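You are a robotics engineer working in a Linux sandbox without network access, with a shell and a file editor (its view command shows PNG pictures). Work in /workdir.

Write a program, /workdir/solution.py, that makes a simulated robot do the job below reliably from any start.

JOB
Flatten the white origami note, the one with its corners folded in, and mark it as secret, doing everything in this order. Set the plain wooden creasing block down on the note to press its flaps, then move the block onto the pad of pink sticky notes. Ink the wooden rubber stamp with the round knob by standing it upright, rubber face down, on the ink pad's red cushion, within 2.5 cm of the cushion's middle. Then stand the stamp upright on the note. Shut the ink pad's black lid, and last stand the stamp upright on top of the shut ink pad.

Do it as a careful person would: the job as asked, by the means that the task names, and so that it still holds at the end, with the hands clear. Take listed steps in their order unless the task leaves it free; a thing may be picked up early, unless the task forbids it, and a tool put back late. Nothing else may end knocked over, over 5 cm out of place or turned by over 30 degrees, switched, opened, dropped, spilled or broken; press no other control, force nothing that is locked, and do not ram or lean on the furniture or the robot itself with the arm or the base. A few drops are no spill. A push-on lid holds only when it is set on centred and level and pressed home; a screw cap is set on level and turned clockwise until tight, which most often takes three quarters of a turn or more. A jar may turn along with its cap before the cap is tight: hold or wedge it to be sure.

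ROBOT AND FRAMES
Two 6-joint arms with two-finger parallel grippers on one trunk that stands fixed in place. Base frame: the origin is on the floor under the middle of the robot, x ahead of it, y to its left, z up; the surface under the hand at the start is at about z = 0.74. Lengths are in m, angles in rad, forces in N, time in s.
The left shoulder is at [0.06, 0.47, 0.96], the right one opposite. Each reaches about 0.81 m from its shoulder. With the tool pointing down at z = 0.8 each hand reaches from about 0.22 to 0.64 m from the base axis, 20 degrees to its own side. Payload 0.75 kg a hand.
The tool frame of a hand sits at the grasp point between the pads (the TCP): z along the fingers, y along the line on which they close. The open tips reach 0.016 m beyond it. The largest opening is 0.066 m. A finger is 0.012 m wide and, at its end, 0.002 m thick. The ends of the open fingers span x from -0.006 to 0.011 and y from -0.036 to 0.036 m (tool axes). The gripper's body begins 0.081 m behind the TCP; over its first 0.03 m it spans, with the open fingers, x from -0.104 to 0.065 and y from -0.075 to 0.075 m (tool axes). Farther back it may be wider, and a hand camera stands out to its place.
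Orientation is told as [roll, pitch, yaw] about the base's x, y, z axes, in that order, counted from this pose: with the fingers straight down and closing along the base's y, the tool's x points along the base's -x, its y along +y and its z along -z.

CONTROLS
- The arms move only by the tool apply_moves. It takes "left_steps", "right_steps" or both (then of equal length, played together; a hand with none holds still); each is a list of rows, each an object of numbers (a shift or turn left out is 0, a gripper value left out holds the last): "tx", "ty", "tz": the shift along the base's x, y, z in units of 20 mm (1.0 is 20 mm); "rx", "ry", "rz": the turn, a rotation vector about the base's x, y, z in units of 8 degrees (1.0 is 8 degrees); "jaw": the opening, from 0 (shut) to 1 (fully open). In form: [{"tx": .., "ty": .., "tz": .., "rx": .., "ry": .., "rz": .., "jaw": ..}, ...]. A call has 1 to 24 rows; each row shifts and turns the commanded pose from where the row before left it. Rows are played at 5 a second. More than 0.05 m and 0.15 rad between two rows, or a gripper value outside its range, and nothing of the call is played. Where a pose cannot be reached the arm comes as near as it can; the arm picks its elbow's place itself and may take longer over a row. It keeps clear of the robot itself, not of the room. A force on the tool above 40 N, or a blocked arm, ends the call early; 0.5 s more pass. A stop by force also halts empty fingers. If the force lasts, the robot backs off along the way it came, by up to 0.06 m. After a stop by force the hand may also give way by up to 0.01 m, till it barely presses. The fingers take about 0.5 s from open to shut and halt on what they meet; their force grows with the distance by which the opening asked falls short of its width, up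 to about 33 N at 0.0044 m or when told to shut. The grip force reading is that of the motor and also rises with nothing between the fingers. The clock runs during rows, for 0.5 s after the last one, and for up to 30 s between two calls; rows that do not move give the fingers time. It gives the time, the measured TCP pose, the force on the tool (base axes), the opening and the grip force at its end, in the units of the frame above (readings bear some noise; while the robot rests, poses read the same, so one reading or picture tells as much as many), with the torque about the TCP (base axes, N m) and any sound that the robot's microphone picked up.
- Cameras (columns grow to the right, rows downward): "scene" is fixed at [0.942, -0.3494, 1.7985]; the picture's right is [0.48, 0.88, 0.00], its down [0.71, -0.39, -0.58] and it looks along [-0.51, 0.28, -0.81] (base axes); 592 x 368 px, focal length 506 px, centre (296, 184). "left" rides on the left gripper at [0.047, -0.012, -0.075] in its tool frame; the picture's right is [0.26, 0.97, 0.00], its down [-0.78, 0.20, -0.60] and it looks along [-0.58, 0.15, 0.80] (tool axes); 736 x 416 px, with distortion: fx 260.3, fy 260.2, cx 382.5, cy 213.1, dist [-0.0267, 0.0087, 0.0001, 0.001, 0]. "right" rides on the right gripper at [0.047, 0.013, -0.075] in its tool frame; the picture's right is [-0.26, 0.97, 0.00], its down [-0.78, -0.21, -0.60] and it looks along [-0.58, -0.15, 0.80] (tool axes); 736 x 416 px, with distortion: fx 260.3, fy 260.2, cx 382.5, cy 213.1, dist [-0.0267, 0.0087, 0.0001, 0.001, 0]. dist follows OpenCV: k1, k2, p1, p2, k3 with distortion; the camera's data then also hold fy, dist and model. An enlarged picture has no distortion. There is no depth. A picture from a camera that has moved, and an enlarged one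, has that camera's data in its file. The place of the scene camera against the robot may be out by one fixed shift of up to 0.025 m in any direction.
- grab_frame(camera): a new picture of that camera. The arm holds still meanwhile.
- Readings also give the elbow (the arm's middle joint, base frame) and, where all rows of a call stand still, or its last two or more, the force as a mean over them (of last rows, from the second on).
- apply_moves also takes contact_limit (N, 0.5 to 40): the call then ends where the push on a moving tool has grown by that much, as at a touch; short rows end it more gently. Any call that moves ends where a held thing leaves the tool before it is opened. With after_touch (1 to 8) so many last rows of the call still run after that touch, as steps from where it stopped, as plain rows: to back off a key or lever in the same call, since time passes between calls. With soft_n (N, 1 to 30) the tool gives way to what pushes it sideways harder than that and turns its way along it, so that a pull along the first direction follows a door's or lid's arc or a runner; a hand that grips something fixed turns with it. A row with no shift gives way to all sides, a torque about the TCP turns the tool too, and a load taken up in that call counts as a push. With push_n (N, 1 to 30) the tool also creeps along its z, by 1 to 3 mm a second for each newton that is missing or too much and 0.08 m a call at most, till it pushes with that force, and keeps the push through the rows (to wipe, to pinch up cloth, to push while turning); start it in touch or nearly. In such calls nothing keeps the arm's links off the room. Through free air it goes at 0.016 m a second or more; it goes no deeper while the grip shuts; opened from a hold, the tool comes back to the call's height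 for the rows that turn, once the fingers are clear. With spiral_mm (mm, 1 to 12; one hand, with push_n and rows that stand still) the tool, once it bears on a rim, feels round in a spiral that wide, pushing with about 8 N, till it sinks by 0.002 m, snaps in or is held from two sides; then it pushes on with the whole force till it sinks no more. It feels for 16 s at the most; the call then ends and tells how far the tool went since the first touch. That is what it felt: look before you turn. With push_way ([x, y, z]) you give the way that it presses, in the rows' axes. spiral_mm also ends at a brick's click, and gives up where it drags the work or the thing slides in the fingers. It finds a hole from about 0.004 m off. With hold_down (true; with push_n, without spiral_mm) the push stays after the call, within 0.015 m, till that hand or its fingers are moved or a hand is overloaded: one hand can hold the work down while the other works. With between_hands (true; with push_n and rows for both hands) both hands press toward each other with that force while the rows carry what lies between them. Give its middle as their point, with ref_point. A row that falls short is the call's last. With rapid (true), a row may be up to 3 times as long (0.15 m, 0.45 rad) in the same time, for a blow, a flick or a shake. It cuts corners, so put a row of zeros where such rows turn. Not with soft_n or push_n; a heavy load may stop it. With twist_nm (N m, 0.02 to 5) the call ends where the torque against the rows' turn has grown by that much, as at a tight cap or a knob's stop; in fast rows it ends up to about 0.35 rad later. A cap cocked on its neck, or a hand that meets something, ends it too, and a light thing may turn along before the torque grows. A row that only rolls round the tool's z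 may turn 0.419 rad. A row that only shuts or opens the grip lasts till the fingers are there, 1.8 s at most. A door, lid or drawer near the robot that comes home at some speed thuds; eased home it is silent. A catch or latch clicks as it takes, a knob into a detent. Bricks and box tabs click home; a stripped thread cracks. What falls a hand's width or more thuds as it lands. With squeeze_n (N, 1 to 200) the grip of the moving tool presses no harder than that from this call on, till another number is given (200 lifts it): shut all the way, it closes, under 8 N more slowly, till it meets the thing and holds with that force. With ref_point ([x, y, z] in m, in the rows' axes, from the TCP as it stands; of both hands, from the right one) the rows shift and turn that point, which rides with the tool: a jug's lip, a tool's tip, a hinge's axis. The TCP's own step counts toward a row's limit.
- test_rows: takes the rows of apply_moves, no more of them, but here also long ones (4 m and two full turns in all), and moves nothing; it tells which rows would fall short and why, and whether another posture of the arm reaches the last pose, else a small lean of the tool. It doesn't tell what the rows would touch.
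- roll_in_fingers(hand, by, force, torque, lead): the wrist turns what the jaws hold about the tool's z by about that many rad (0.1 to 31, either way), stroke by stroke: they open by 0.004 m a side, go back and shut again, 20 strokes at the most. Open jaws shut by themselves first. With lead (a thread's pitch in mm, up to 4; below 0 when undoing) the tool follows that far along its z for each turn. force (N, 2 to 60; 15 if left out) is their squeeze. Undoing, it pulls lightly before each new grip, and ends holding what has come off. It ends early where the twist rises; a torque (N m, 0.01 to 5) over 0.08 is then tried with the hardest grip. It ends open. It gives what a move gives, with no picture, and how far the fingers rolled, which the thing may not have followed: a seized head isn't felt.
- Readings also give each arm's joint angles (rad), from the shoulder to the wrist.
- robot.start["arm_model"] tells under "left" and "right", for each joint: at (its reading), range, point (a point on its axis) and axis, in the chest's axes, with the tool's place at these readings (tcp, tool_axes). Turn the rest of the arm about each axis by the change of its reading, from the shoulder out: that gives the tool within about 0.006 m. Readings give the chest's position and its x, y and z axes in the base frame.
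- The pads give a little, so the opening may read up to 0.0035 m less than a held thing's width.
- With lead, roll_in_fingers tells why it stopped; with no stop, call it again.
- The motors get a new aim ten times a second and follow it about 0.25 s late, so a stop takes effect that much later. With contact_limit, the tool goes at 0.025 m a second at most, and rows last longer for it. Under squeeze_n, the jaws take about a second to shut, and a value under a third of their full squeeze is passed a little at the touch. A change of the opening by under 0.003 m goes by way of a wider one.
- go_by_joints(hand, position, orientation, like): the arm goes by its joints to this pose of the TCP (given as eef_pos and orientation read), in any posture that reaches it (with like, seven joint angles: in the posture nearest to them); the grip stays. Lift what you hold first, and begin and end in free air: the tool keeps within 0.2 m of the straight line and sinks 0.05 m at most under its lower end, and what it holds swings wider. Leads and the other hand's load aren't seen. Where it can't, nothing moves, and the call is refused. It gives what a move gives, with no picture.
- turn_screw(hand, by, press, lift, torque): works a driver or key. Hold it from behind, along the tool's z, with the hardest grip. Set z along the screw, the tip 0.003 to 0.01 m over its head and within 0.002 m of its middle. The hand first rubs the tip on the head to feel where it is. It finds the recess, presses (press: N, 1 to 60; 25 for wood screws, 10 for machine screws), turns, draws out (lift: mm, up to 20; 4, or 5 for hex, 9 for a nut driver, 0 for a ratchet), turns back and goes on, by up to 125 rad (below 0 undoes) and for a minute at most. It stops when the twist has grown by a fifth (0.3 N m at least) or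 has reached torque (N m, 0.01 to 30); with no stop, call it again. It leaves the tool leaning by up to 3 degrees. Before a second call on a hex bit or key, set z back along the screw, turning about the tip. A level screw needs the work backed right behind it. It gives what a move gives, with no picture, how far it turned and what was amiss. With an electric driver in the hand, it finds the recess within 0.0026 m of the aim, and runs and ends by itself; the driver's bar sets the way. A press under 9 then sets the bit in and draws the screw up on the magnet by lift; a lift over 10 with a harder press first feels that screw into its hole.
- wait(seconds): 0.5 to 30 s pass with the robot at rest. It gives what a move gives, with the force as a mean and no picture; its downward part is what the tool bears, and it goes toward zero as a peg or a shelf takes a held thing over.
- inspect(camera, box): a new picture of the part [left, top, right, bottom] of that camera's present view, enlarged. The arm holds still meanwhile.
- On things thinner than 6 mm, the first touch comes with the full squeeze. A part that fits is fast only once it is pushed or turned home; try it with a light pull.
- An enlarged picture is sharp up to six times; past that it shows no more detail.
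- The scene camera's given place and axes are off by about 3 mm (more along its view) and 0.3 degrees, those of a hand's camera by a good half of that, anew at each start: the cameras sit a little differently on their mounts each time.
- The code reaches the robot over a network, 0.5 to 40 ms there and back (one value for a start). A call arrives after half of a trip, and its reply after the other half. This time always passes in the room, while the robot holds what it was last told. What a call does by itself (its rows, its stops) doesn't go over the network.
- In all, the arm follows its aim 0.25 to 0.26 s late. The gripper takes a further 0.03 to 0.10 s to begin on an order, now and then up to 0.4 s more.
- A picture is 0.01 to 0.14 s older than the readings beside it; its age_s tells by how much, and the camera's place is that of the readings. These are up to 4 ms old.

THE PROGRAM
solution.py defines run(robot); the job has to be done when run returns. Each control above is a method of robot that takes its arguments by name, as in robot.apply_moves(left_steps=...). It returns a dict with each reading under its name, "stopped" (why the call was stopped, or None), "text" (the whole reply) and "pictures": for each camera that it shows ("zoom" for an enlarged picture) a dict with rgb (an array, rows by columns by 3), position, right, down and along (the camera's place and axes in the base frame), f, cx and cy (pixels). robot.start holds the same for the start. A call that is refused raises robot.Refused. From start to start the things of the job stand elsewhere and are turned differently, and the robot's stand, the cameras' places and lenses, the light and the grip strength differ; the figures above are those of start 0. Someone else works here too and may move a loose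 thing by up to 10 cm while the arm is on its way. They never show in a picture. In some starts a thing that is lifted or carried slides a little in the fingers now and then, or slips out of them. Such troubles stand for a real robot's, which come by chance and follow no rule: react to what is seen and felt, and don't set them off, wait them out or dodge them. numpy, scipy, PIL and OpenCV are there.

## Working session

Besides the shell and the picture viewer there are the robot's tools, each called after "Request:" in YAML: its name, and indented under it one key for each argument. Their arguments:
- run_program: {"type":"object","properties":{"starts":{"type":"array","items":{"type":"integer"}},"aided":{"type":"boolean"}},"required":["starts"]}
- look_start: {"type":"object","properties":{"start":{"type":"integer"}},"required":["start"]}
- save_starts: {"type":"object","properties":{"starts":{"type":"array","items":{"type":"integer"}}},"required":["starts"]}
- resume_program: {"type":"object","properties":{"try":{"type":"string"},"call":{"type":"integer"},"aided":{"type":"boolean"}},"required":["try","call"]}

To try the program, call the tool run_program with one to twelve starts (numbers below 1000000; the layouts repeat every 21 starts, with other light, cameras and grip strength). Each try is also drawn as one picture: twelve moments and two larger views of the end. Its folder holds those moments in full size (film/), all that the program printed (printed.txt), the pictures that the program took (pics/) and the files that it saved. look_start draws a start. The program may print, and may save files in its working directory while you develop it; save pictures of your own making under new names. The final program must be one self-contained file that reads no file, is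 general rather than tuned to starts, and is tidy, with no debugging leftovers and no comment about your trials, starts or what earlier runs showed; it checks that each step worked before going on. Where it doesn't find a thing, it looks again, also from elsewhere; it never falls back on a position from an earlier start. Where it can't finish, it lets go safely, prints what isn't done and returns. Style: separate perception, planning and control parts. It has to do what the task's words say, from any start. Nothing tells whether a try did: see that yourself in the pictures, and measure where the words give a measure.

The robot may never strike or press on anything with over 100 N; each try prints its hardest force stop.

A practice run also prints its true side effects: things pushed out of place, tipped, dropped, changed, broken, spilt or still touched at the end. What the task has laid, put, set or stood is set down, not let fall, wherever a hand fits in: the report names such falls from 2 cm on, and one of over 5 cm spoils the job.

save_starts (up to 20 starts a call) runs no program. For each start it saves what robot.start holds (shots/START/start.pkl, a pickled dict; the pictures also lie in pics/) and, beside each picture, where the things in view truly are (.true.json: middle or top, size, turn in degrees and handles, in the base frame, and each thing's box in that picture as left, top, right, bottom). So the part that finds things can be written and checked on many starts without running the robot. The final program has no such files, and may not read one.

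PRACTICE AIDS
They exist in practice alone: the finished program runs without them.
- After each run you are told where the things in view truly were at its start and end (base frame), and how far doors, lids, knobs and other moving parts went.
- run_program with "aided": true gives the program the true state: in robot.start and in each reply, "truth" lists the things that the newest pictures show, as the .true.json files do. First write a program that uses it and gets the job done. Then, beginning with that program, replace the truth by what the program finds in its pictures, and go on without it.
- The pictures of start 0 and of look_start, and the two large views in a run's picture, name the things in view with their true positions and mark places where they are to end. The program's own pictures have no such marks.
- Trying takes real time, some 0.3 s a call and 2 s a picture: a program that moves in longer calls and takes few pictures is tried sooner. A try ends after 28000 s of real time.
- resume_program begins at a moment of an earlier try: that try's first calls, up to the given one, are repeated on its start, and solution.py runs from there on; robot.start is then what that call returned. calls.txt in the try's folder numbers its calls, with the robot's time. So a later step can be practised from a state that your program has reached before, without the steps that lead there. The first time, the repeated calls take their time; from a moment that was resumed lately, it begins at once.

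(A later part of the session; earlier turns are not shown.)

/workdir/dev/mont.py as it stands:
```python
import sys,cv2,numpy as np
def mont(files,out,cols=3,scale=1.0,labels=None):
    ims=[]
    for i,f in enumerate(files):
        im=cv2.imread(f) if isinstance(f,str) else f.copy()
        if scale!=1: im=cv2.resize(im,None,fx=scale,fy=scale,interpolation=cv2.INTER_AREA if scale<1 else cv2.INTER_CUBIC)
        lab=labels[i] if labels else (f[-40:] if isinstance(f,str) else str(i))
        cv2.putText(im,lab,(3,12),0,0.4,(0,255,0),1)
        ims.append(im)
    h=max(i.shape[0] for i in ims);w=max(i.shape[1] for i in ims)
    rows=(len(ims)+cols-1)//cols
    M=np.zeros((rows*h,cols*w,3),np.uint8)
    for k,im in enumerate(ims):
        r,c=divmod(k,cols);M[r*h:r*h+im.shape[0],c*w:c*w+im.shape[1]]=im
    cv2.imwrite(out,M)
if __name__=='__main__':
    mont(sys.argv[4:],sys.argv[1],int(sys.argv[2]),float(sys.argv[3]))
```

```bash
cd /workdir; cat src/e_job.py
```

```text
# ======================================================================================
# The job
# ======================================================================================

ATTEMPTS = 8
HELD_OPENING = {STAMP: (0.018, 0.034), BLOCK: (0.017, 0.039)}
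TOPPLED_OPENING = 0.0255  # narrower than this, the fingers hold the block by its top and its underside
PAPER_GAP = {BLOCK: 0.002, STAMP: -0.002}  # at which things are let go: the note slides from under a hand that presses
DAB_DEPTHS = np.arange(0.016, 0.06, 0.006)  # by which the soft, lagging arm aims below the paper in a quick dab
MOST_DRIFT = 0.03  # by which dabbing may shift the note
PLACING_TOLERANCE = {NOTE: 0.045, STICKY: 0.022, PAD: 0.019}


@dataclass
class Load:
    """A thing in a hand, with the tool's pose in its frame and the pose that it was taken from."""
    arm: Arm
    name: str
    grasp: np.ndarray
    origin: np.ndarray


class Job:
    def __init__(self, robot):
        self.world, self.rig = World(), Rig(robot)
        self.arms = self.rig.arms
        self.eyes, self.planner = Eyes(self.rig, self.world), Planner(self.world, self.arms)
        eye = self.rig.shoot("scene").view.eye
        self.parking = {side: self.planner.parking(side, eye) for side in self.arms}
        self.load, self.note_drift, self.plans_tried = None, np.zeros(3), []

    def steps(self):
        return [("find the things on the desk", self.survey),
                ("set the block on the note", partial(self.put, BLOCK, NOTE)),
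                ("move the block on to the sticky notes", partial(self.put, BLOCK, STICKY)),
                ("ink the stamp", partial(self.put, STAMP, PAD)),
                ("stand the stamp on the note", self.mark_note),
                ("shut the ink pad", self.shut_lid),
                ("stand the stamp on the shut ink pad", partial(self.put, STAMP, PAD, inked=True)),
                ("check that all has stayed in place", self.check_result)]

    def persist(self, step):
        """Carry out a step, starting it afresh after each setback."""
        self.plans_tried = []
        for _ in range(ATTEMPTS):
            try:
                self.free_hands()
                return step()
            except Setback as setback:
                print(f"Trying again, as {setback}.")
        raise Impossible("too many attempts went wrong")

    # Steps

    def survey(self):
        """Find the things, and from them the errors of the arms' joints and of the scene camera."""
        self.park()
        scene = self.rig.shoot("scene")
        proofs = [proof for name in THINGS if (proof := self.eyes.seek(scene, name, upright=True))]
        if len(proofs) < 2:
            raise Setback("the scene camera shows too few of the things")
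        middle = np.mean([pose[:3, 3] for pose in self.world.poses.values()], axis=0)
        shots = []
        for side, arm in self.arms.items():
            for tool in self.planner.lookouts(side, middle):
                self.travel(arm, tool)
                shots.append(self.rig.shoot(side))
        agreement = self.rig.calibration.fit([scene] + proofs + shots, self.world)
        if min(agreement.values()) < 0.55:
            raise Setback("the cameras do not agree on where the things are")
        self.park()
        self.eyes.cross_check([scene] + shots + [self.rig.shoot(side) for side in self.arms])
        for name in THINGS:
            if name not in self.world.poses:
                self.find(name)

    def put(self, name, target, inked=False):
        """Set a thing down on a target and let go. An inked stamp is left on the desk on its way only if it must be."""
        for _ in range(4):
            self.eyes.review()
            for thing in (name, target):
                if thing not in self.world.poses:
                    self.find(thing)
            plan = self.planner.transfer(name, target, self.eyes.bare_desk, 40 if inked else 4, self.plans_tried[1:])
            self.plans_tried.append(plan)
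            arm = self.arms[plan.side]
            toppled = on_its_side(name, self.world.poses[name])
            self.pick(arm, name, plan.grasp)
            feels_toppled = name == BLOCK and arm.opening < TOPPLED_OPENING
            self.set_down(self.bring(target, plan.stopover))
            self.rig.call("wait", seconds=1)
            self.find(name, arm)
            if toppled or feels_toppled:
                self.eyes.read_block_side(arm.side)
            if plan.stopover is None and (toppled or not on_its_side(name, self.world.poses[name])):
                self.find(target, arm)
                if self.rests_on(name, target):
                    return
        raise Setback(f"the {name} does not rest on the {target}")

    def mark_note(self):
        self.put(STAMP, NOTE, inked=True)
        if self.world.note_colour != "inked" and norm(self.note_drift) < MOST_DRIFT:
            self.put(STAMP, PAD)
            self.put(STAMP, NOTE, inked=True)
        if self.world.note_colour != "inked":
            print("Not done: the stamp stands on the note, but no ink shows on the paper.")

    def shut_lid(self):
        self.eyes.review()
        self.eyes.read_lid()
        side = self.push_lid() if self.world.lid_angle > 0 else None
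        if not self.eyes.read_lid(side):
            self.park()
            if not self.eyes.read_lid():
                self.find(PAD)
        if self.world.lid_angle > 0:
            raise Setback("the lid is still open")

    def push_lid(self):
        """Push the lid over from behind till it bears the fingers; gives the side of the arm that did it."""
        side, stroke = self.planner.lid_stroke()
        arm, expected = self.arms[side], self.world.poses[PAD]
        self.travel(arm, at_height(stroke[0], TRAVEL_HEIGHT))
        self.find(PAD, arm)
        if differ(self.world.poses[PAD], expected, 0.012, 8 * DEG):
            raise Setback(f"the {PAD} has moved")
        stroke = self.world.poses[PAD] @ inv(expected) @ stroke
        arm.set_opening(0.002, rows=2)
        arm.reach(at_height(stroke[0], TRAVEL_HEIGHT), tolerance=0.004)
        arm.reach(stroke[0], STEADY, tolerance=0.004)
        arm.follow(arm.chain.solve(stroke[1:-1]), GENTLE)
        arm.lower_till_borne(stroke[-1])
        self.world.lid_angle = 0.0
        self.free_hands()
        return side

    def check_result(self):
        self.park()
        for name, target in ((BLOCK, STICKY), (STAMP, PAD)):
            self.find(name)
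            self.find(target)
            if not self.rests_on(name, target):
                self.put(name, target, inked=name == STAMP)
        if lean(self.world.poses[BLOCK]) > 25 * DEG:
            print("Not done: the block has tipped over and could not be set upright again.")

    def rests_on(self, name, target):
        pose = self.world.poses[name]
        return gap(pose, self.world.poses[target]) < PLACING_TOLERANCE[target] and (name == BLOCK or lean(pose) < 10 * DEG)

    # Looking

    def find(self, name, arm=None):
        """Locate a thing: from where the arms are, then with them out of the way, then with them over the desk."""
        if self.eyes.locate(name, arm and arm.side):
            return
        self.park()
        if self.eyes.locate(name):
            return
        last_place = self.world.poses[name][:3, 3] if name in self.world.poses else work_grid(0.1, DESK_Z).mean((0, 1))
        for side in self.arms:
            for tool in self.planner.lookouts(side, last_place):
                self.travel(self.arms[side], tool)
                if self.eyes.locate(name, side):
                    return
        raise Impossible(f"no camera shows the {name}")

    # Moving and handling

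    def travel(self, arm, tool):
        self.park(but=arm)
        route = self.planner.route(arm.side, tool, self.load and self.load.name)
        arm.follow(route, STEADY if self.load else BRISK)

    def park(self, but=None):
        for side, arm in self.arms.items():
            if arm is not but and differ(arm.tool, self.parking[side], 0.05, 20 * DEG):
                arm.follow(self.planner.route(side, self.parking[side]), BRISK)

    def pick(self, arm, name, grasp):
        """Come down on a thing, looking at it on the way, grip it and lift it."""
        expected = self.world.poses[name]
        self.travel(arm, at_height(expected @ grasp @ shift(0, 0, -0.03), TRAVEL_HEIGHT))
        for rise in (0.035, 0):
            self.find(name, arm)
            if differ(self.world.poses[name], expected, 0.025, 25 * DEG):
                raise Setback(f"the {name} has moved")
            tool = self.world.poses[name] @ grasp
            if gap(arm.tool, tool) > 0.05:
                self.travel(arm, at_height(tool, TRAVEL_HEIGHT))
            if not rise:
                arm.set_opening(clear_opening(name, expected), rows=1)
                arm.reach(shift(0, 0, max(arm.tool[Z, 3] - tool[Z, 3], 0.03)) @ tool, tolerance=0.006)
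            arm.reach(shift(0, 0, rise) @ tool, STEADY if rise else GENTLE, tolerance=0.005)
        self.eyes.confirm(self.eyes.view(arm.side), name, NEAR_HAND)
        origin = self.world.poses[name]
        if differ(origin @ grasp, tool, 0.015, 25 * DEG):
            raise Setback(f"the {name} has moved")
        arm.reach(origin @ grasp)
        arm.set_opening(min(HELD_OPENING[name][1], arm.opening - 0.008), rows=3)
        self.load = Load(arm, name, grasp, origin)
        arm.grip_rising()
        lifted = hover_over(name, origin, grasp)
        arm.move(at_height(lifted, KNOB_HEIGHT + CARRY_HEIGHT) if name == STAMP else lifted)

    def check_grip(self):
        narrowest, widest = HELD_OPENING[self.load.name]
        if not narrowest < self.load.arm.opening < widest:
            raise Setback(f"the {self.load.name} is not held properly")

    def inspect_load(self):
        load = self.load
        self.check_grip()
        load.grasp = self.eyes.in_hand(load.arm.side, load.name, load.arm.tool, load.grasp)
        self.world.poses[load.name] = load.arm.tool @ inv(load.grasp)

    def bring(self, target, stopover):
        """Carry the load till it hangs over its goal, whatever has shifted meanwhile; gives that goal."""
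        load, side = self.load, self.load.arm.side
        self.inspect_load()
        for _ in range(5):
            if stopover is None:
                goals = goals_on(self.world, load.name, target)
            else:
                goals = stopover[None], np.zeros(1)
            goal = self.planner.goal(side, load.name, load.grasp, goals)
            if goal is None:
                raise Setback(f"this grip does not reach the {target}")
            aim, expected = hover_over(load.name, goal, load.grasp), self.world.poses[target]
            self.travel(load.arm, aim)
            self.inspect_load()
            if stopover is None:
                if not self.eyes.locate(target, side) and self.eyes.glimpse(target, side) < -0.25:
                    raise Setback(f"the {target} cannot be seen")
                goal = self.world.poses[target] @ inv(expected) @ goal
            if not differ(hover_over(load.name, goal, load.grasp), aim, 0.01, 8 * DEG):
                return goal
        raise Setback(f"the {load.name} does not come to rest over the {target}")

    def set_down(self, goal):
        load = self.load
        load.arm.reach(hover_over(load.name, goal, load.grasp), tolerance=0.005)
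        if load.name == STAMP and self.world.support(goal[:3, 3])[0] == NOTE:
            goal = self.imprint(goal)
        self.release(goal)
        self.free_hands()

    def imprint(self, goal):
        """Dab the stamp on the note, a little deeper each time, till the ink shows; gives the pose to leave it in."""
        load = self.load
        for depth in DAB_DEPTHS:
            if self.world.note_colour == "inked" or norm(self.note_drift) > MOST_DRIFT:
                break
            before, tool = self.world.settled(NOTE), goal @ load.grasp
            load.arm.reach(shift(0, 0, 0.012) @ tool, tolerance=0.004)
            load.arm.dab(shift(0, 0, -depth) @ tool, shift(0, 0, 0.02) @ tool)
            self.inspect_load()
            self.eyes.locate(NOTE, load.arm.side)
            after = self.world.settled(NOTE)
            if gap(after, before) > 0.04:
                raise Setback(f"the {NOTE} has moved")
            self.note_drift += after[:3, 3] - before[:3, 3]
            goal = after @ inv(before) @ goal
        return goal

    def release(self, pose):
        """Lower the load to a resting pose and let go of it."""
        load, opening = self.load, clear_opening(self.load.name, pose)
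        if self.world.support(pose[:3, 3])[0] == NOTE:
            load.arm.let_go_at(shift(0, 0, PAPER_GAP[load.name]) @ pose @ load.grasp, opening)
        else:
            load.arm.lower_till_borne(pose @ load.grasp)
            load.arm.set_opening(opening)
        self.world.poses[load.name], self.load = pose, None
        if on_its_side(load.name, pose):
            load.arm.move(load.arm.tool @ shift(0, 0, -0.04))

    def below_hand(self):
        """The pose in which the load comes to rest straight below the hand."""
        self.world.poses[self.load.name] = self.load.arm.tool @ inv(self.load.grasp)
        return self.world.settled(self.load.name)

    def put_back(self):
        """Return the load to where it was taken from; if that has failed before, set it down where it is."""
        load = self.load
        pose, load.origin = self.below_hand() if load.origin is None else load.origin, None
        if gap(load.arm.tool, pose @ load.grasp) > 0.02:
            self.travel(load.arm, hover_over(load.name, pose, load.grasp))
        self.release(pose)

    def free_hands(self):
        """Put back what is still held, open the hands and raise them clear of the things."""
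        if self.load and self.load.arm.opening > 0.008:
            self.put_back()
        for arm in self.arms.values():
            if arm.tool[Z, 3] < DESK_Z + TRAVEL_HEIGHT - 0.02:
                arm.follow(arm.chain.solve(np.linspace(arm.tool, at_height(arm.tool, TRAVEL_HEIGHT), 4)), STEADY)
        lost = self.load
        if lost:
            self.world.poses[lost.name], self.load = self.below_hand(), None
        for arm in self.arms.values():
            if arm.opening < FULL_OPENING - 0.004:
                arm.set_opening(FULL_OPENING, rows=2)
        if lost:
            self.find(lost.name, lost.arm)
            if lost.name == BLOCK:
                self.eyes.read_block_side(lost.arm.side)


def run(robot):
    job = Job(robot)
    remaining = job.steps()
    try:
        while remaining:
            job.persist(remaining[0][1])
            remaining.pop(0)
    except Impossible as reason:
        print(f"Stopped, as {reason}. Not done: {'; '.join(title for title, _ in remaining)}.")
    try:
        job.persist(job.park)
    except Impossible:
        print("Not done: move the hands clear.")
```

```bash
cd /workdir; cat dev/t_plan.py; ls; ls -d */027* 2>/dev/null | head; cat dev/sm.sh; cat dev/tr.sh
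```

```text
from common import *
class FA:
    def __init__(s,ch): s.chain=ch;s.offsets=np.zeros(6);s.opening=0.06
    @property
    def tool(s): return s.chain.tool(s.posture)
def world_of(s):
    st,T=shot(s)
    for s2 in (s+21,):
        if s2<40:
            for k,v in shot(s2)[1].items(): T.setdefault(k,v)
    w=World({n:true_pose(T[n]) for n in THINGS})
    foot=np.r_[T['pencil pot']['centre'][:2],0.74]
    w.clutter=[lathe(((0.03,0),(0.03,0.095)),12).moved(shift(*foot)),Convex([foot+[r*np.cos(a),r*np.sin(a),z] for a in np.radians(T['pencil pot']['yaw']+90+np.arange(-50,51,10)) for r,z in((.02,.095),(.028,.095),(.056,.174),(.066,.17))])]
    return st,w
def desc(g): return f'tilt{np.degrees(np.arccos(-g[2,2])):.0f}/side{np.degrees(np.arcsin(g[2,1])):.0f}'
def sim(s,w,st,verbose=True):
    C=chains(st);A={h:FA(C[h]) for h in C};P=Planner(w,A);eye=np.array(st['pictures']['scene']['position']);out=[]
    park={h:C[h].solve(P.parking(h,eye)) for h in C}
    for h in C: A[h].posture=park[h]
    def use(h):
        for o in C:
            if o!=h: A[o].posture=P.route(o,C[o].tool(park[o]))[-1]
    t0=time.time()
    try:
      for n,t,sc in [(BLOCK,NOTE,4),(BLOCK,STICKY,4),(STAMP,PAD,4),(STAMP,NOTE,40),(None,None,0),(STAMP,PAD,40)]:
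        if n is None:
            h,tools=P.lid_stroke();use(h);A[h].opening=0;A[h].posture=P.route(h,at_height(tools[0],.13))[-1];A[h].opening=.06;w.lid_angle=0
            out.append(f'lid {h[0]} {desc(tools[0])} hook{tools[0][:3,2]@w.poses[PAD][:3,1]:.1f} s{strain(A[h],tools).max():.1f}');continue
        for k in range(4):
            p=P.transfer(n,t,lambda x:np.ones(len(x)),sc,[]);h=p.side;use(h)
            A[h].posture=P.route(h,shift(0,0,.01)@hover_over(n,w.poses[n],p.grasp))[-1]
            A[h].posture=C[h].solve(hover_over(n,w.poses[n],p.grasp));w.poses[n]=A[h].tool@inv(p.grasp);A[h].opening=.03
            g=p.stopover if p.stopover is not None else P.goal(h,n,p.grasp,goals_on(w,n,t))
            r=P.route(h,hover_over(n,g,p.grasp),n);A[h].posture=r[-1];w.poses[n]=g;A[h].opening=.06
            hi=max(underside(n,x@inv(p.grasp)) for x in C[h].tool(r))-.74
            out.append(f"{n[-5]}>{'desk' if p.stopover is not None else t[-4:]} {h[0]} {p.cost:.1f} {desc(p.grasp)}{f' x{(p.grasp@[0,0,.008,1])[0]*1e3:.0f}' if n==BLOCK else ''} h{hi*100:.0f}".replace('/side-0','').replace('/side0','').replace('tilt','t'))
            if p.stopover is None: break
    except Setback as e: out.append('!!! '+str(e))
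    if verbose or '!!!' in out[-1]: print(s,f'{time.time()-t0:.0f}s',' | '.join(out),flush=True)
if __name__=='__main__':
  for s in map(int,sys.argv[1:]) if sys.argv[1:] else range(21):
    st,w=world_of(s);sim(s,w,st)
build.sh
dev
pics
runs
shots
solution.py
src
start0
runs/027_start71
runs/027_start72
runs/027_start73
runs/027_start74
runs/027_start75
runs/027_start76
#!/bin/sh
for d in /workdir/runs/$1*; do r=$(basename $d); echo "== $r"; /workdir/dev/tr.sh $r 0 9999 "${2:-MOVED|EVENT|LETGO|DAB|PLAN|PRINT|HOOK|END}" | sed "s/^ *\([0-9]*\)\.[0-9] c[0-9]* /\1 /; s/apply_moves//; s/rubber //; s/folded //; s/creasing //; s/true underside//; s/Trying again,as/!/; s/PRINT //; s/PLAN //; s/sticky notes/sticky/; s/ink pad/pad/; s/ side -*0//; s/ x-*0 //; s/cost //; s/EVENT \[('heard','\([a-z]*\)')\] None/\1/" | grep -vE "MOVED (block|stamp) .-?[0-4]\.0,-?[0-4]\.0," | sed "s/\.0\b//g" | cut -c1-90 | tr '\n' '|'; echo; done
#!/bin/sh
# run from to [grep]
sed 's/, /,/g; s/  */ /g; s/np.float64//g' /workdir/runs/$1/trace.txt | awk -v a=${2:-0} -v b=${3:-9999} '$1>=a && $1<=b' | grep -E "${4:-.}" | cut -c1-${W:-170}
```

```bash
cd /workdir; cat src/a_geometry.py
```

```text
"""Press the origami note flat, stamp it and put block and stamp away.

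Parts: geometry and shapes, kinematics, perception, planning, control, and the job itself.
Poses are 4 x 4 matrices in the base frame; lengths are in m, angles in rad.
"""
from dataclasses import dataclass, field, replace
from functools import cached_property, lru_cache, partial
from itertools import product

import cv2
import numpy as np
from numpy.linalg import inv, norm
from scipy.optimize import least_squares
from scipy.spatial import ConvexHull
from scipy.spatial.transform import Rotation

BLOCK, STAMP, NOTE, STICKY, PAD = "creasing block", "rubber stamp", "folded note", "sticky notes", "ink pad"
POT = "pencil pot"
THINGS = (NOTE, PAD, STICKY, STAMP, BLOCK)
DESK_Z = 0.74
WORK_AREA = ((0.17, 0.76), (-0.52, 0.40))
DEG = np.pi / 180
X, Y, Z = 0, 1, 2


class Setback(Exception):
    """A step went wrong in a way that a fresh look and another attempt may mend."""


class Impossible(Exception):
    """The job cannot be finished."""


# ======================================================================================
# Geometry and shapes
# ======================================================================================

def turn(axis, angle):
    """Pose (or stack of poses) turned about a coordinate axis."""
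    angle = np.asarray(angle, float)
    pose = np.broadcast_to(np.eye(4), angle.shape + (4, 4)).copy()
    i, j = (axis + 1) % 3, (axis + 2) % 3
    pose[..., i, i] = pose[..., j, j] = np.cos(angle)
    pose[..., j, i] = np.sin(angle)
    pose[..., i, j] = -np.sin(angle)
    return pose


def shift(x, y, z):
    pose = np.eye(4)
    pose[:3, 3] = x, y, z
    return pose


def twist(step):
    """Pose from three shifts and a rotation vector."""
    pose = shift(*step[:3])
    pose[:3, :3] = cv2.Rodrigues(np.array(step[3:], float))[0]
    return pose


def carry(pose, points):
    """Points given in a pose's frame, in the outer frame."""
    return np.asarray(points) @ pose[:3, :3].T + pose[:3, 3]


def spread_over(poses, points):
    """The points as carried by each of a stack of poses."""
    return points @ np.swapaxes(poses[:, :3, :3], 1, 2) + poses[:, None, :3, 3]


def turn_between(start, end):
    return Rotation.from_matrix(end[:3, :3] @ start[:3, :3].T).as_rotvec()


def gap(first, second):
    """Level distance between two poses."""
    return norm(first[:2, 3] - second[:2, 3])


def differ(first, second, distance, angle):
    return norm(first[:3, 3] - second[:3, 3]) > distance or norm(turn_between(first, second)) > angle


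def lean(pose):
    """Angle between a pose's z and the vertical."""
    return np.arccos(np.clip(pose[..., 2, 2], -1, 1))


def spun(pose, angle):
    """A pose turned about the vertical through its origin."""
    middle = shift(*pose[:3, 3])
    return middle @ turn(Z, angle) @ inv(middle) @ pose


def ramp(value, zero, one):
    return np.clip((value - zero) / (one - zero), 0, 1)


class Convex:
    """A convex solid, as corners and bounding planes."""

    def __init__(self, corners, planes=None):
        self.corners = np.asarray(corners, float)
        if planes is None:
            planes = np.unique(ConvexHull(self.corners).equations.round(6), axis=0)
        self.planes = planes
        self.middle = (self.corners.min(0) + self.corners.max(0)) / 2
        self.radius = norm(self.corners - self.middle, axis=1).max()

    def moved(self, pose):
        return Convex(carry(pose, self.corners), self.planes @ inv(pose))

    def grown(self, margin):
        solid = Convex(self.corners, self.planes - [0, 0, 0, margin])
        solid.radius += 2 * margin
        return solid

    def distance(self, points):
        """Lower bound of each point's distance; negative inside."""
        return (points @ self.planes[:, :3].T + self.planes[:, 3]).max(-1)

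    def hides(self, eye, points):
        """Whether the solid lies between the eye and each point."""
        at_eye = self.planes[:, :3] @ eye + self.planes[:, 3]
        fall = at_eye - (points @ self.planes[:, :3].T + self.planes[:, 3]) + 1e-12
        crossing = at_eye / fall
        enter = np.where(fall > 0, crossing, 0).max(1)
        leave = np.where(fall < 0, crossing, 1).min(1)
        return np.maximum(enter, 0) < np.minimum(leave, 0.9995)

    def skin(self, spacing):
        """Points spread over the surface, corners included."""
        points = []
        for triangle in self.corners[ConvexHull(self.corners).simplices]:
            n = int(np.ceil(2 * norm(triangle - np.roll(triangle, 1, 0), axis=1).max() / spacing))
            shares = [(i, j, n - i - j) for i in range(n + 1) for j in range(n + 1 - i)]
            points.append(np.array(shares) @ triangle / n)
        points = np.vstack(points)
        _, kept = np.unique(np.round(points / spacing), axis=0, return_index=True)
        return np.vstack([self.corners, points[kept]])


def box(xs, ys, zs):
    return Convex(list(product(xs, ys, zs)))


def slab(length, width, bottom, top):
    return box((-length / 2, length / 2), (-width / 2, width / 2), (bottom, top))


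def lathe(profile, sides=16):
    """Solid of revolution about z from (radius, height) pairs."""
    angles = np.arange(sides) * 2 * np.pi / sides
    return Convex([(r * np.cos(a), r * np.sin(a), z) for r, z in profile for a in angles])


# A shape is a list of (colour, solids) layers, with its origin in the middle of its underside.
KNOB_HEIGHT = 0.0575
STICKY_TOP, CUSHION_TOP, LID_TOP, NOTE_TOP = 0.010, 0.013, 0.016, 0.001
HINGE = shift(0, 0.037, 0.008)
LID_OPEN = 100 * DEG
POT_RADIUS, POT_HEIGHT, PENCIL_HEIGHT = 0.03, 0.095, 0.17

BLOCK_SECTION = ((-0.017, 0), (0.017, 0), (0.017, 0.021), (0.014, 0.024), (-0.0055, 0.024), (-0.008, 0.0215))
KNOB_PROFILE = ((0.007, 0.035), (0.0133, 0.05), (0.0149, 0.055), (0.0149, 0.06), (0.0133, 0.065),
                (0.0095, 0.07), (0.003, 0.074))
NOTE_HALF = ((0.1397, -0.054, 0), (0.1397, 0, 0), (0.1397, -0.001, 0.009), (0.0317, 0.108, 0))
SHAPES = {
    BLOCK: [("wood", [Convex([(x, y, z) for x in (-0.0425, 0.0425) for y, z in BLOCK_SECTION])])],
    STAMP: [("wood", [slab(0.059, 0.0275, 0.003, 0.016), lathe(((0.009, 0.016), (0.007, 0.035))),
                      lathe(KNOB_PROFILE)])],
    STICKY: [("pink", [slab(0.076, 0.076, 0, STICKY_TOP)])],
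}
NOTE_SHEET = Convex([(side * x, y, z) for side in (-1, 1) for x, y, z in NOTE_HALF])
FLAP_TIP = 0.034  # the note's corner flaps cover what lies beyond this x, on the side of positive y
LID, LID_TAB = slab(0.1095, 0.072, 0.008, LID_TOP), box((-0.012, 0.012), (-0.041, -0.036), (0.013, LID_TOP))
PLATFORM = box((-0.2, 0.172), (-0.62, 0.62), (0.77, 0.832))


def lid_pose(angle):
    """Where the shut lid's frame goes, in the pad's frame, when the lid is opened by an angle."""
    return HINGE @ turn(X, -angle) @ inv(HINGE)


@lru_cache(maxsize=None)
def pad_shape(lid_angle):
    opened = lid_pose(lid_angle)
    return [("black", [slab(0.11, 0.072, 0, 0.009), LID.moved(opened), LID_TAB.moved(opened)]),
            ("red", [slab(0.097, 0.059, 0.009, CUSHION_TOP)]),
            ("red", [slab(0.0605, 0.0245, LID_TOP + 0.0002, LID_TOP + 0.0004).moved(opened)])]


def solids_of(shape, pose):
    return [solid.moved(pose) for _, solids in shape for solid in solids]


def grounded(name, attitude):
    """A thing's pose in an attitude, centred over the origin and touching its level."""
    corners = np.vstack([solid.corners for solid in solids_of(SHAPES[name], attitude)])
    x, y, _ = (corners.min(0) + corners.max(0)) / 2
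    return shift(-x, -y, -corners[:, Z].min()) @ attitude


@lru_cache(maxsize=None)
def resting_poses(name, toppled):
    """The ways in which a thing lies on a level surface at the origin."""
    if not toppled:
        return [np.eye(4)]
    tips = {STAMP: [turn(Z, half) @ tip @ turn(Z, -half) for tip in (turn(X, 89 * DEG), turn(Y, 110 * DEG))
                    for half in (0, np.pi)],
            BLOCK: [turn(X, angle * DEG) for angle in (-90, 113, 180)]}
    return [grounded(name, tip) for tip in tips.get(name, [])]


def on_its_side(name, pose):
    """Whether this is the block, lying neither on its underside nor on its top."""
    return name == BLOCK and 25 * DEG < lean(pose) < 150 * DEG


def nearest_rest(name, pose):
    return max(resting_poses(name, False) + resting_poses(name, True), key=lambda rest: rest[Z, :3] @ pose[Z, :3])


FULL_OPENING = 0.066
TIP_REACH = 0.016
FINGER_SECTIONS = ((TIP_REACH, -0.006, 0.006, 0.003), (-0.045, -0.02, 0.02, 0.036), (-0.081, -0.02, 0.02, 0.034))
HAND_BODY = [box((-0.03, 0.03), (-0.075, 0.075), (-0.112, -0.081)),
             box((-0.104, -0.03), (-0.024, 0.024), (-0.145, -0.081)),
             box((-0.035, 0.035), (-0.035, 0.035), (-0.22, -0.112))]
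HAND_CAMERA = box((0.03, 0.065), (-0.03, 0.03), (-0.105, -0.066))


@lru_cache(maxsize=None)
def fingers(opening_mm):
    """The two fingers in the tool frame."""
    return [Convex([(x, side * (opening_mm / 2000 + y), z) for z, low, high, thickness in FINGER_SECTIONS
                    for x in (low, high) for y in (0, thickness)]) for side in (-1, 1)]


@dataclass
class World:
    """What is known about the desk."""
    poses: dict = field(default_factory=dict)
    lid_angle: float = LID_OPEN
    note_colour: str = "white"
    clutter: list = field(default_factory=list)

    def shape(self, name):
        if name == NOTE:
            return [(self.note_colour, [NOTE_SHEET])]
        return pad_shape(self.lid_angle) if name == PAD else SHAPES[name]

    def solids(self, without=()):
        things = [solid for name, pose in self.poses.items() if name not in without
                  for solid in solids_of(self.shape(name), pose)]
        return things + self.clutter + [PLATFORM]

    def support(self, point):
        """The thing (None: the desk) that bears what stands over a point, and the height of its top."""
        pad_top = CUSHION_TOP if self.lid_angle > 0 else LID_TOP
        for name, top in ((PAD, pad_top), (STICKY, STICKY_TOP), (NOTE, NOTE_TOP)):
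            if name in self.poses:
                x, y, _ = carry(inv(self.poses[name]), point)
                if self.shape(name)[0][1][0].distance(np.array([x, y, 0])) < 1e-5:
                    return name, DESK_Z + top
        return None, DESK_Z

    def settled(self, name):
        """A thing's pose, lying as it can rest and at the height of what bears it."""
        pose = self.poses[name]
        rest = nearest_rest(name, pose)
        x_axis, _, _, place = (pose @ inv(rest))[:3].T
        level = self.support(place)[1] if name in (STAMP, BLOCK) else DESK_Z
        return shift(*place[:2], level) @ turn(Z, np.arctan2(x_axis[Y], x_axis[X])) @ rest


# ======================================================================================
# Kinematics
# ======================================================================================

TOOL_DOWN = np.diag([-1.0, 1.0, -1.0, 1.0])
FLANGE = turn(Y, -np.pi / 2) @ TOOL_DOWN
MOVING_JOINTS = [0, 1, 3, 4, 5, 6]


class Chain:
    """One arm's links. A posture holds waist, shoulder, elbow, forearm roll, wrist bend and wrist roll."""

    def __init__(self, model, chest):
        point, axis, tcp = np.array(model["point"]), np.array(model["axis"]), np.array(model["tcp"])
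        upper, fore, hand = point[3] - point[1], point[5] - point[3], tcp - point[5]
        self.shoulder = point[1] + chest
        self.upper, self.fore, self.hand = norm(upper), norm(fore), norm(hand)
        self.signs = np.sign([axis[0, Z], 1, 1, axis[4] @ fore, 1, axis[6] @ hand])
        self.crank = np.arctan2(upper @ np.cross(axis[1], [0, 0, 1]), upper[Z]) - model["at"][1]
        self.limits = np.sort(np.array(model["range"])[MOVING_JOINTS] * self.signs[:, None], axis=1)

    def posture(self, readings):
        return np.array(readings)[MOVING_JOINTS] * self.signs

    def links(self, posture):
        """Poses of the upper arm (along its z), the forearm (along its x) and the tool."""
        q = np.moveaxis(np.asarray(posture), -1, 0)
        upper = shift(*self.shoulder) @ turn(Z, q[0]) @ turn(Y, q[1] + self.crank)
        fore = upper @ shift(0, 0, self.upper) @ turn(Y, q[2] - self.crank - np.pi / 2)
        wrist = fore @ shift(self.fore, 0, 0) @ turn(X, q[3]) @ turn(Y, q[4]) @ turn(X, q[5])
        return upper, fore, wrist @ shift(self.hand, 0, 0) @ FLANGE

    def tool(self, posture):
        return self.links(posture)[2]

    def wrist(self, tool):
        """The wrist's centre, counted from the shoulder."""
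        return tool[..., :3, 3] - self.hand * tool[..., :3, Z] - self.shoulder

    def solve(self, tool):
        """The posture, elbow up and wrist bent forward, that comes nearest to a tool pose."""
        x, y, z = np.moveaxis(self.wrist(tool), -1, 0)
        span = np.clip(np.sqrt(x * x + y * y + z * z), 0.05, self.upper + self.fore - 0.004)
        at_shoulder = np.arccos((self.upper ** 2 + span ** 2 - self.fore ** 2) / (2 * self.upper * span))
        at_elbow = np.arccos((self.upper ** 2 + self.fore ** 2 - span ** 2) / (2 * self.upper * self.fore))
        waist = np.arctan2(y, x)
        shoulder = np.arctan2(np.hypot(x, y), z) - at_shoulder - self.crank
        elbow = np.pi - at_elbow + self.crank
        rest = turn(Y, np.pi / 2 - shoulder - elbow) @ turn(Z, -waist) @ tool @ FLANGE.T
        return np.stack([waist, shoulder, elbow, np.arctan2(rest[..., 1, 0], -rest[..., 2, 0]),
                         np.arccos(np.clip(rest[..., 0, 0], -1, 1)),
                         np.arctan2(rest[..., 0, 1], rest[..., 0, 2])], axis=-1)

    def solids(self, posture, opening):
        """Fingers, hand and arm links as solids."""
        upper, fore, tool = self.links(posture)
        thick = (-0.035, 0.035)
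        return ([solid.moved(tool) for solid in fingers(round(opening * 1000)) + HAND_BODY]
                + [box(thick, thick, (-0.1, self.upper + 0.03)).moved(upper),
                   box((-0.03, self.fore + 0.02), thick, thick).moved(fore)])
```

```bash
cd /workdir; cat src/d_control.py
```

```text
# ======================================================================================
# Control
# ======================================================================================

ROW_UNITS = np.repeat([0.02, 8 * DEG], 3)
LONGEST_SHIFT, LONGEST_TURN, MOST_ROWS = 0.045, 0.14, 24
BRISK, STEADY, GENTLE = 0.035, 0.02, 0.008  # metres a row
STILL = {"tz": 0.0}


class Arm:
    """Moves one arm to true poses, making up for the sag and the friction of its soft joints."""
    # Each joint trails its command: by a sag, and by its friction in the way it last turned. Both grow with load.
    SAG_PER_LEVER = np.array([0, -46, -24, 0, 0, 0]) / 1000
    FRICTION, FRICTION_PER_LEVER = np.array([[2.3, 8, 5.5, 2, 2.3, 2.8], [0, 21, 0, 0, 0, 0]]) / 1000

    def __init__(self, rig, side):
        self.rig, self.side, self.chain = rig, side, rig.calibration.chains[side]
        self.slack = np.zeros(6)  # where each joint's command stands within its friction band, from -1 to 1

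    @property
    def offsets(self):
        return self.rig.calibration.offsets[self.side]

    @property
    def reading(self):
        return self.chain.posture(self.rig.readings[f"{self.side}_joint angles"])

    @property
    def posture(self):
        return self.reading + self.offsets

    @property
    def tool(self):
        return self.chain.tool(self.posture)

    @property
    def opening(self):
        return max(self.rig.readings[f"{self.side}_opening"], 0.0)

    def follow(self, postures, pace):
        self._play(self._rows_through(postures, pace))

    def move(self, tool, pace=GENTLE):
        self.follow(self.chain.solve(tool), pace)

    def reach(self, tool, pace=GENTLE, tolerance=0.003):
        """Go straight to a pose nearby and correct what is left over."""
        for _ in range(4):
            if not differ(self.tool, tool, tolerance, 1.5 * DEG):
                break
            self.move(tool, pace)
            if norm(self.tool[:3, 3] - tool[:3, 3]) > 0.014:
                raise Setback(f"the {self.side} hand falls short of where it should go")

    def lower_till_borne(self, tool, step=0.003):
        """Come down on a pose in small steps till the hand no longer follows, then take the pressure off."""
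        self.reach(shift(0, 0, 3 * step) @ tool)
        self.move(shift(0, 0, -2 * step) @ self.tool, step / 2)
        surplus = 0.0
        for _ in range(10):
            height = self.tool[Z, 3]
            self.move(shift(0, 0, -step) @ self.tool)
            sunk = height - self.tool[Z, 3]
            surplus = surplus + step - sunk if sunk < 0.75 * step else 0.0
            if sunk < 0.5 * step and surplus > (0.004 if height < tool[Z, 3] + step else 0.007):
                return self._play(self._rows(np.eye(4), shift(0, 0, surplus)))
        raise Setback(f"nothing bears the {self.side} hand")

    def dab(self, tool, back):
        """Dip toward a pose and rise to another in one quick stroke."""
        dip = self.chain.solve(tool)
        legs = self._rows_through(dip, STEADY), self._rows_through(self.chain.solve(back), STEADY, start=dip)
        self._play([{key: sum(row[key] for row in rows) for key in rows[0]} for rows in legs], rapid=True)

    def set_opening(self, opening, rows=5):
        self._play(self._jaw_rows(opening, rows) + [STILL])

    def grip_rising(self):
        """Shut the jaws while the hand begins to rise, so that they do not wedge the thing downward."""
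        rows = self._rows_through(self.chain.solve(shift(0, 0, 0.006) @ self.tool), 0.0025)
        self._play([{**row, "jaw": 0.0} for row in rows])

    def let_go_at(self, tool, opening):
        """Come down on a pose and open the jaws on arriving, so that the hand never bears on what lies there."""
        self.reach(shift(0, 0, 0.01) @ tool)
        self._play(self._rows_through(self.chain.solve(tool), GENTLE) + self._jaw_rows(opening, 4))

    def _rows_through(self, postures, pace, start=None):
        """Rows that lead through postures, starting and ending softly."""
        path = np.vstack([self.posture if start is None else start, postures]) - self.offsets
        tools = self.chain.tool(path)
        efforts = [max(norm(b[:3, 3] - a[:3, 3]) / pace, max(norm(turn_between(a, b)), abs(swing).max()) / (4 * pace))
                   for a, b, swing in zip(tools, tools[1:], np.diff(path, axis=0))]
        progress = np.append(0, np.cumsum(efforts))
        count = int(np.ceil(progress[-1])) + 1
        speeds = np.minimum(np.minimum(np.arange(count), np.arange(count)[::-1]) + 1, 2)
        marks = np.append(0, np.cumsum(speeds)) / speeds.sum() * progress[-1]
        path = np.column_stack([np.interp(marks, progress, joint) for joint in path.T])
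        slacks, turning = [self.slack], np.ptp(path, axis=0) > 0.0015
        for swing in np.diff(path, axis=0):
            slacks.append(np.clip(slacks[-1] + turning * swing / 0.0007, -1, 1))
        self.slack = slacks[-1]
        commands = self._commands(path, np.array(slacks))
        return [row for a, b in zip(commands, commands[1:]) for row in self._rows(a, b)]

    def _commands(self, readings, slacks):
        """The tool poses to command so that the joints come to these readings."""
        _, fore, tool = self.chain.links(readings)
        outward = turn(Z, readings[:, 0])[:, :3, X]
        elbow = ((fore[:, :3, 3] - self.chain.shoulder) * outward).sum(1)
        hand = ((self.chain.wrist(tool) + 0.4 * self.chain.hand * tool[:, :3, Z]) * outward).sum(1)
        levers = np.zeros_like(readings)
        levers[:, 1], levers[:, 2] = hand + 0.3 * elbow, hand - elbow
        friction = self.FRICTION + self.FRICTION_PER_LEVER * levers
        return self.chain.tool(readings + self.SAG_PER_LEVER * levers + friction * slacks)

    @staticmethod
    def _rows(start, end):
        move = np.append(end[:3, 3] - start[:3, 3], turn_between(start, end))
        count = int(max(norm(move[:3]) / LONGEST_SHIFT, norm(move[3:]) / LONGEST_TURN)) + 1
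        return [dict(zip(("tx", "ty", "tz", "rx", "ry", "rz"), map(float, move / count / ROW_UNITS)))] * count

    def _jaw_rows(self, opening, count):
        return [{"jaw": float(min(width / FULL_OPENING, 1))} for width in np.linspace(self.opening, opening, count + 1)[1:]]

    def _play(self, rows, **options):
        for start in range(0, len(rows), MOST_ROWS):
            reply = self.rig.call("apply_moves", **{f"{self.side}_steps": rows[start:start + MOST_ROWS]}, **options)
            if reply["stopped"]:
                self.slack = -np.sign(self.SAG_PER_LEVER)  # a stop drops the command's lead, so the arm sags
                raise Setback(f"a move was {reply['stopped'].partition(';')[0]}")


class Rig:
    """The robot: its latest readings, its arms and its cameras."""

    def __init__(self, robot):
        self.robot, self.readings = robot, dict(robot.start)
        chest = np.array(robot.start["chest position"])
        chains = {side: Chain(robot.start["arm_model"][side], chest) for side in ("left", "right")}
        self.calibration = Calibration(chains)
        self.arms = {side: Arm(self, side) for side in chains}

    def call(self, control, **arguments):
        try:
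            reply = getattr(self.robot, control)(**arguments)
        except self.robot.Refused as refusal:
            raise Setback(f"{control} was refused: {refusal}") from refusal
        self.readings.update(reply)
        return reply

    def shoot(self, camera, part=None):
        """A new picture from a camera, or an enlarged one of a part of its view."""
        if part is None:
            picture = self.call("grab_frame", camera=camera)["pictures"][camera]
        else:
            picture = self.call("inspect", camera=camera, box=[int(edge) for edge in part])["pictures"]["zoom"]
        view = View.from_picture(picture, [])
        return Shot(camera, view, view.pose, {side: arm.reading for side, arm in self.arms.items()},
                    {side: arm.opening for side, arm in self.arms.items()})
```

```bash
cd /workdir; cat dev/hook.py; ls runs | tr '\n' ' '; ls runs/027_start71; dev/tr.sh 027_start71 0 9999 'MOVED|PRINT|PLAN' | head
```

```text
# ---- development trace ----
import pickle as _pk, time as _tm, traceback as _tb, copy as _cp
_L=[];_T={};_F=[];_st={'n':0,'pic':0,'clock':0}
def _say(*a): _F.append(f"{_st['clock']:6.1f} c{_st['n']} p{_st['pic']} "+' '.join(str(x) for x in a))
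def _mm(v): return np.round(np.asarray(v)*1e3,1).tolist()
def _dg(v): return np.round(np.degrees(v),1).tolist()
def _tp(t):
    if 'own_corners' in t:
        oc=np.array(t['own_corners']);x=oc[2]-oc[3];yaw=np.arctan2(x[1],x[0]);m=(oc[2]+oc[3])/2
        if (np.array(t['centre'])-m)@turn(Z,yaw)[:3,1]<0: yaw+=np.pi
        return shift(m[0],m[1],0.74)@turn(Z,yaw)@shift(0,.001,0)
    return shift(t['centre'][0],t['centre'][1],t['foot_top_z'][0])@turn(Z,t['yaw']*DEG)
def _err(n,p):
    if n not in _T or p is None: return ''
    t=_tp(_T[n]);sym={STICKY:90,STAMP:180}.get(n,360)
    return f"err {_mm(p[:3,3]-t[:3,3])} yaw {(np.degrees(turn_between(t,p)[2])+sym/2)%sym-sym/2:.0f} lean {np.degrees(lean(p)):.0f}/{_T[n].get('tilt')}"
def _wrap(o,n,post=None,pre=None):
    f=o[n] if isinstance(o,dict) else getattr(o,n)
    def g(*a,**k):
        c=pre(*a,**k) if pre else None
        t=_tm.process_time();r=f(*a,**k);_st['dt']=_tm.process_time()-t
        if post:
            try: post(r,c,*a,**k)
            except Exception: _say('HOOK',_tb.format_exc())
        return r
    if isinstance(o,dict): o[n]=g
    else: setattr(o,n,g)
def _call(r,c,s,control,**k):
    _st['n']+=1;_st['clock']=r.get('clock',_st['clock'])
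    for t in r.get('truth',[]):
        n=t['name']
        if n in _T and not (n in (BLOCK,STAMP) and any(norm(a.tool[:3,3]-t['centre'])<0.04 and a.opening<0.04 for a in s.arms.values())) and 'centre' in t:
            d=(_tp(t)[:3,3]-_tp(_T[n])[:3,3])[:2] if n==NOTE else np.subtract(t['centre'],_T[n]['centre'])
            if norm(d)>(0.009 if n in(BLOCK,STAMP) else 0.0039) and (n in THINGS or n in('pencil pot','eraser','tape dispenser','pencil')): _say('MOVED',n,_mm(d),control)
        _T[n]=t
    if r.get('pictures'): _st['pic']+=1
    _L.append(dict(kind='call',control=control,args=k,reply={x:y for x,y in r.items() if x not in('truth','pictures')},slack={h:a.slack.copy() for h,a in s.arms.items()},ctx=_st.get('ctx'),truth={n:_T[n] for n in THINGS if n in _T}))
    snd=[(x,y) for x,y in r.items() if 'sound' in x or 'hear' in x]
    if snd or r.get('stopped'): _say('EVENT',snd,r.get('stopped'))
_wrap(Rig,'call',_call)
def _shoot(r,c,s,camera,part=None):
    r.view.tag=(_st['pic'],camera+('Z' if part is not None else ''))
    _L.append(dict(kind='shot',id=_st['pic'],camera=camera,rgb=r.view.rgb,focal=r.view.focal,centre=r.view.centre,read_pose=r.read_pose,postures=r.postures,openings=r.openings,truth=dict(_T)))
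_wrap(Rig,'shoot',_shoot)
def _vs(v): return dict(id=v.tag[0],pose=v.pose,parts=[(x.corners,x.planes,x.radius) for x in v.robot_parts])
def _ws(w): return dict(poses=dict(w.poses),lid=w.lid_angle,colour=w.note_colour,clutter=[x.corners for x in w.clutter])
def _sg(fn):
    def post(r,c,view,world,name,*a,**k):
        _st['depth']-=1
        if _st['depth'] or not hasattr(view,'tag'): return
        _L.append(dict(kind=fn,view=_vs(view),world=_ws(world),name=name,a=a,k=k,res=(r.pose,r.support,r.fill,r.shown)))
        if fn!='search_at' or view.tag[1][-1]=='Z': _say('  ',fn,view.tag,name[-5:],f'{r.score:.2f} (s{r.support:.2f} f{r.fill:.2f} v{r.shown:.2f})',_err(name,r.pose),'T' if k.get('toppled') else '',
            f"d {_mm((inv(a[0])@r.pose@a[1])[:3,3])} {_dg(turn_between(np.eye(4),inv(a[0])@r.pose@a[1]))}" if fn=='find_in_hand' else '','' if r.sure else 'UNSURE')
    def pre(*a,**k): _st['depth']=_st.get('depth',0)+1
    _wrap(globals(),fn,post,pre)
for _n in('track','search_at','find_in_hand'): _sg(_n)
def _fol(r,c,s,p,pace,**k):
    t=s.chain.tool(np.atleast_2d(p)[-1]);_L.append(dict(kind='follow',side=s.side,target=np.atleast_2d(p)[-1]-s.offsets,start=c[1],end=s.reading))
    _say('    mv',s.side[0],'by',_mm(t[:3,3]-c[0][:3,3]),'miss',_mm(s.tool[:3,3]-t[:3,3]),_dg(norm(turn_between(t,s.tool))),'z',_mm(s.tool[2,3]-.74),'F',s.rig.readings[s.side+'_contact_force'],'op',_mm(s.opening),*k)
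_wrap(Arm,'follow',_fol,lambda s,*a,**k:(s.tool,s.reading))
def _under(s,t): return [(_mm(_T[n]['foot_top_z'][0]-.74+t[2,3]-s.tool[2,3]),_T[n]['tilt']) for n in (BLOCK,STAMP) if n in _T and norm(s.tool[:3,3]-_T[n]['centre'])<.04]
_wrap(Arm,'let_go_at',None,lambda s,t,o:_say('LETGO true underside',_under(s,t)))
_wrap(Arm,'dab',None,lambda s,t,b:_say('DAB true underside',_under(s,t)))
_wrap(Arm,'grip_rising',lambda r,c,s:_say('GRIP',_mm(s.opening)))
_wrap(Arm,'set_opening',lambda r,c,s,o,**k:_say('    jaw',s.side[0],o,'->',_mm(s.opening),s.rig.readings[s.side+'_gripper_force'],'drift',_mm(s.tool[:3,3]-c[:3,3])),lambda s,*a,**k:s.tool)
_wrap(Arm,'lower_till_borne',lambda r,c,s,t,**k:(_st.update(ctx=None),_say('   borne at',_mm(s.tool[:3,3]-t[:3,3]))),lambda *a,**k:_st.update(ctx='lower'))
_wrap(Calibration,'fit',lambda r,c,s,shots,w:_say('CAL',np.round(list(r.values()),2),{h:_dg(o) for h,o in s.offsets.items()},_mm(s.scene_error),f"{_st['dt']:.0f}s",[_err(n,p) for n,p in w.poses.items()]))
_wrap(globals(),'pot_solids',lambda r,c,*a:_say('POT',_mm(r[0].middle[:2]-_T.get('pencil pot',{}).get('centre',[0,0])[:2]),[int(1e3*((r[1].corners-r[0].middle)@turn(Z,a*np.pi/4)[:3,0]).max()) for a in range(8)]))
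_wrap(globals(),'consensus',lambda r,c,v,w,n:_say('CONS',n,_err(n,r),r is None,f"{_st['dt']:.0f}s"))
_wrap(Planner,'transfer',lambda r,c,s,n,t,*a,**k:_say('PLAN',n,'->',t,r.side,f'cost {r.cost:.1f} tilt {np.degrees(np.arccos(-r.grasp[2,2])):.0f} side {np.degrees(np.arcsin(r.grasp[2,1])):.0f} x{(r.grasp@[0,0,.008,1])[0]*1e3*(n==BLOCK):.0f}','' if r.stopover is None else f'STOPOVER {_mm(r.stopover[:2,3])}'))
_wrap(Eyes,'read_lid',lambda r,c,s,*a:_say('STATE',a,r,s.world.note_colour,_dg(s.world.lid_angle),_T.get('ink pad lid',{}).get('now')))
_wrap(Eyes,'glimpse',lambda r,c,s,*a:_say('GLIMPSE',a,round(r,2)))
_wrap(Eyes,'read_block_side',lambda r,c,s,*a:_say('SIDE',_err(BLOCK,s.world.poses[BLOCK])))
_print=print
def print(*a): _say('PRINT',*a);_print(*a)
_run=run
def run(robot):
    for t in robot.start.get('truth',[]): _T[t['name']]=t
    try: _run(robot)
    except Exception: print(_tb.format_exc())
    _say('END',f'cpu {_tm.process_time():.0f}',__import__('resource').getrusage(0).ru_maxrss//1024,'MB')
    open('trace.txt','w').write('\n'.join(_F)+'\n')
    _pk.dump(dict(log=[{k:v for k,v in e.items() if k!='rgb'} for e in _L],start={k:v for k,v in robot.start.items() if k!='pictures'}),open('log.pkl','wb'))
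003_start7 004_start14 004_start15 004_start20 004_start5 005_start0 005_start5 006_start0 006_start3 006_start4 007_start2 008_start0 008_start3 008_start6 009_start6 010_start4 010_start7 011_start0 011_start3 011_start6 012_start0 012_start4 013_start0 013_start1 013_start4 014_start1 014_start11 014_start4 014_start8 015_start11 016_start11 017_start1 017_start44 017_start45 017_start47 017_start48 017_start49 018_start51 018_start52 018_start54 018_start55 018_start56 018_start57 019_start56 020_start56 021_start56 022_start11 023_start52 023_start56 023_start58 023_start59 023_start60 023_start61 023_start62 024_start63 024_start64 024_start65 024_start66 024_start67 024_start68 024_start69 024_start70 024_start71 024_start83 025_start66 026_start66 027_start71 027_start72 027_start73 027_start74 027_start75 027_start76 calls.txt
film
film.png
log.pkl
pics
printed.txt
solution.py
trace.txt
 22.8 c22 p15 MOVED eraser [183.0,477.0,3.0] apply_moves
 37.8 c33 p23 PLAN creasing block -> folded note right cost 4.2 tilt 22 side -10 x0 
 46.3 c36 p24 MOVED creasing block [58.0,-9.0,0.0] apply_moves
 46.3 c40 p27 MOVED creasing block [28.0,-4.0,0.0] inspect
 46.3 c40 p28 PRINT Trying again,as the creasing block has moved.
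 48.6 c45 p32 PRINT Trying again,as no hand can take the creasing block to the folded note.
 48.6 c47 p34 PRINT Trying again,as no hand can take the creasing block to the folded note.
 48.6 c49 p36 PRINT Trying again,as no hand can take the creasing block to the folded note.
 48.6 c51 p38 PRINT Trying again,as no hand can take the creasing block to the folded note.
 48.6 c53 p40 PRINT Trying again,as no hand can take the creasing block to the folded note.
```

```bash
cd /workdir; ls runs/027_start71/film | head -20; cat dev/common.py
```

```text
00_0s.png
01_11s.png
02_23s.png
03_41s.png
04_46s.png
05_49s.png
06_58s.png
07_67s.png
08_75s.png
09_92s.png
10_100s.png
11_112s.png
import glob,json,pickle,sys,types,time
import numpy as np,cv2
sys.path.insert(0,'/workdir/dev')
from mont import mont
S=types.ModuleType('sol');sys.modules['sol']=S
for f in sorted(glob.glob('/workdir/src/*.py')): exec(compile(open(f).read(),f,'exec'),S.__dict__)
from sol import *
np.set_printoptions(precision=2,suppress=True,linewidth=220)
def true_pose(t):
    if 'own_corners' in t:
        oc=np.array(t['own_corners']);x=oc[2]-oc[3];yaw=np.arctan2(x[1],x[0]);m=(oc[2]+oc[3])/2
        if (np.array(t['centre'])-m)@turn(Z,yaw)[:3,1]<0: yaw+=np.pi
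        return shift(m[0],m[1],0.74)@turn(Z,yaw)@shift(0,.001,0)
    return shift(t['centre'][0],t['centre'][1],t['foot_top_z'][0])@turn(Z,t['yaw']*DEG)
def shot(s):
    st=pickle.load(open(f'/workdir/shots/{s}/start.pkl','rb'));T={}
    for c in ['scene','left','right']:
        for t in json.load(open(f'/workdir/shots/{s}/pics/000_{c}.true.json'))['things']: T.setdefault(t['name'],t)
    return st,T
def chains(st): return {h:Chain(st['arm_model'][h],np.array(st['chest position'])) for h in('left','right')}
def parts(C,r,m=0.012): return [x.grown(m) for h in C for x in C[h].solids(C[h].posture(r[h+'_joint angles']),r[h+'_opening'])]
def bgr(v,g=0.7): return (255*(v.rgb[...,::-1]/255.)**g).astype(np.uint8).copy()
def draw(im,v,shape,pose,col=(0,255,0),k=1,solids=None,n=120):
    for _,P,N in outline(v,shape,pose,n):
        W=carry(pose,P);sh=v.shows(W,solids) if solids is not None else v.frames(W)
        for u in v.project(W[sh]): cv2.circle(im,tuple(np.round((u+.5)*k-.5).astype(int)),1,col,-1)
def yawerr(a,b,sym=360): return (np.degrees(turn_between(b,a)[2])+sym/2)%sym-sym/2
```

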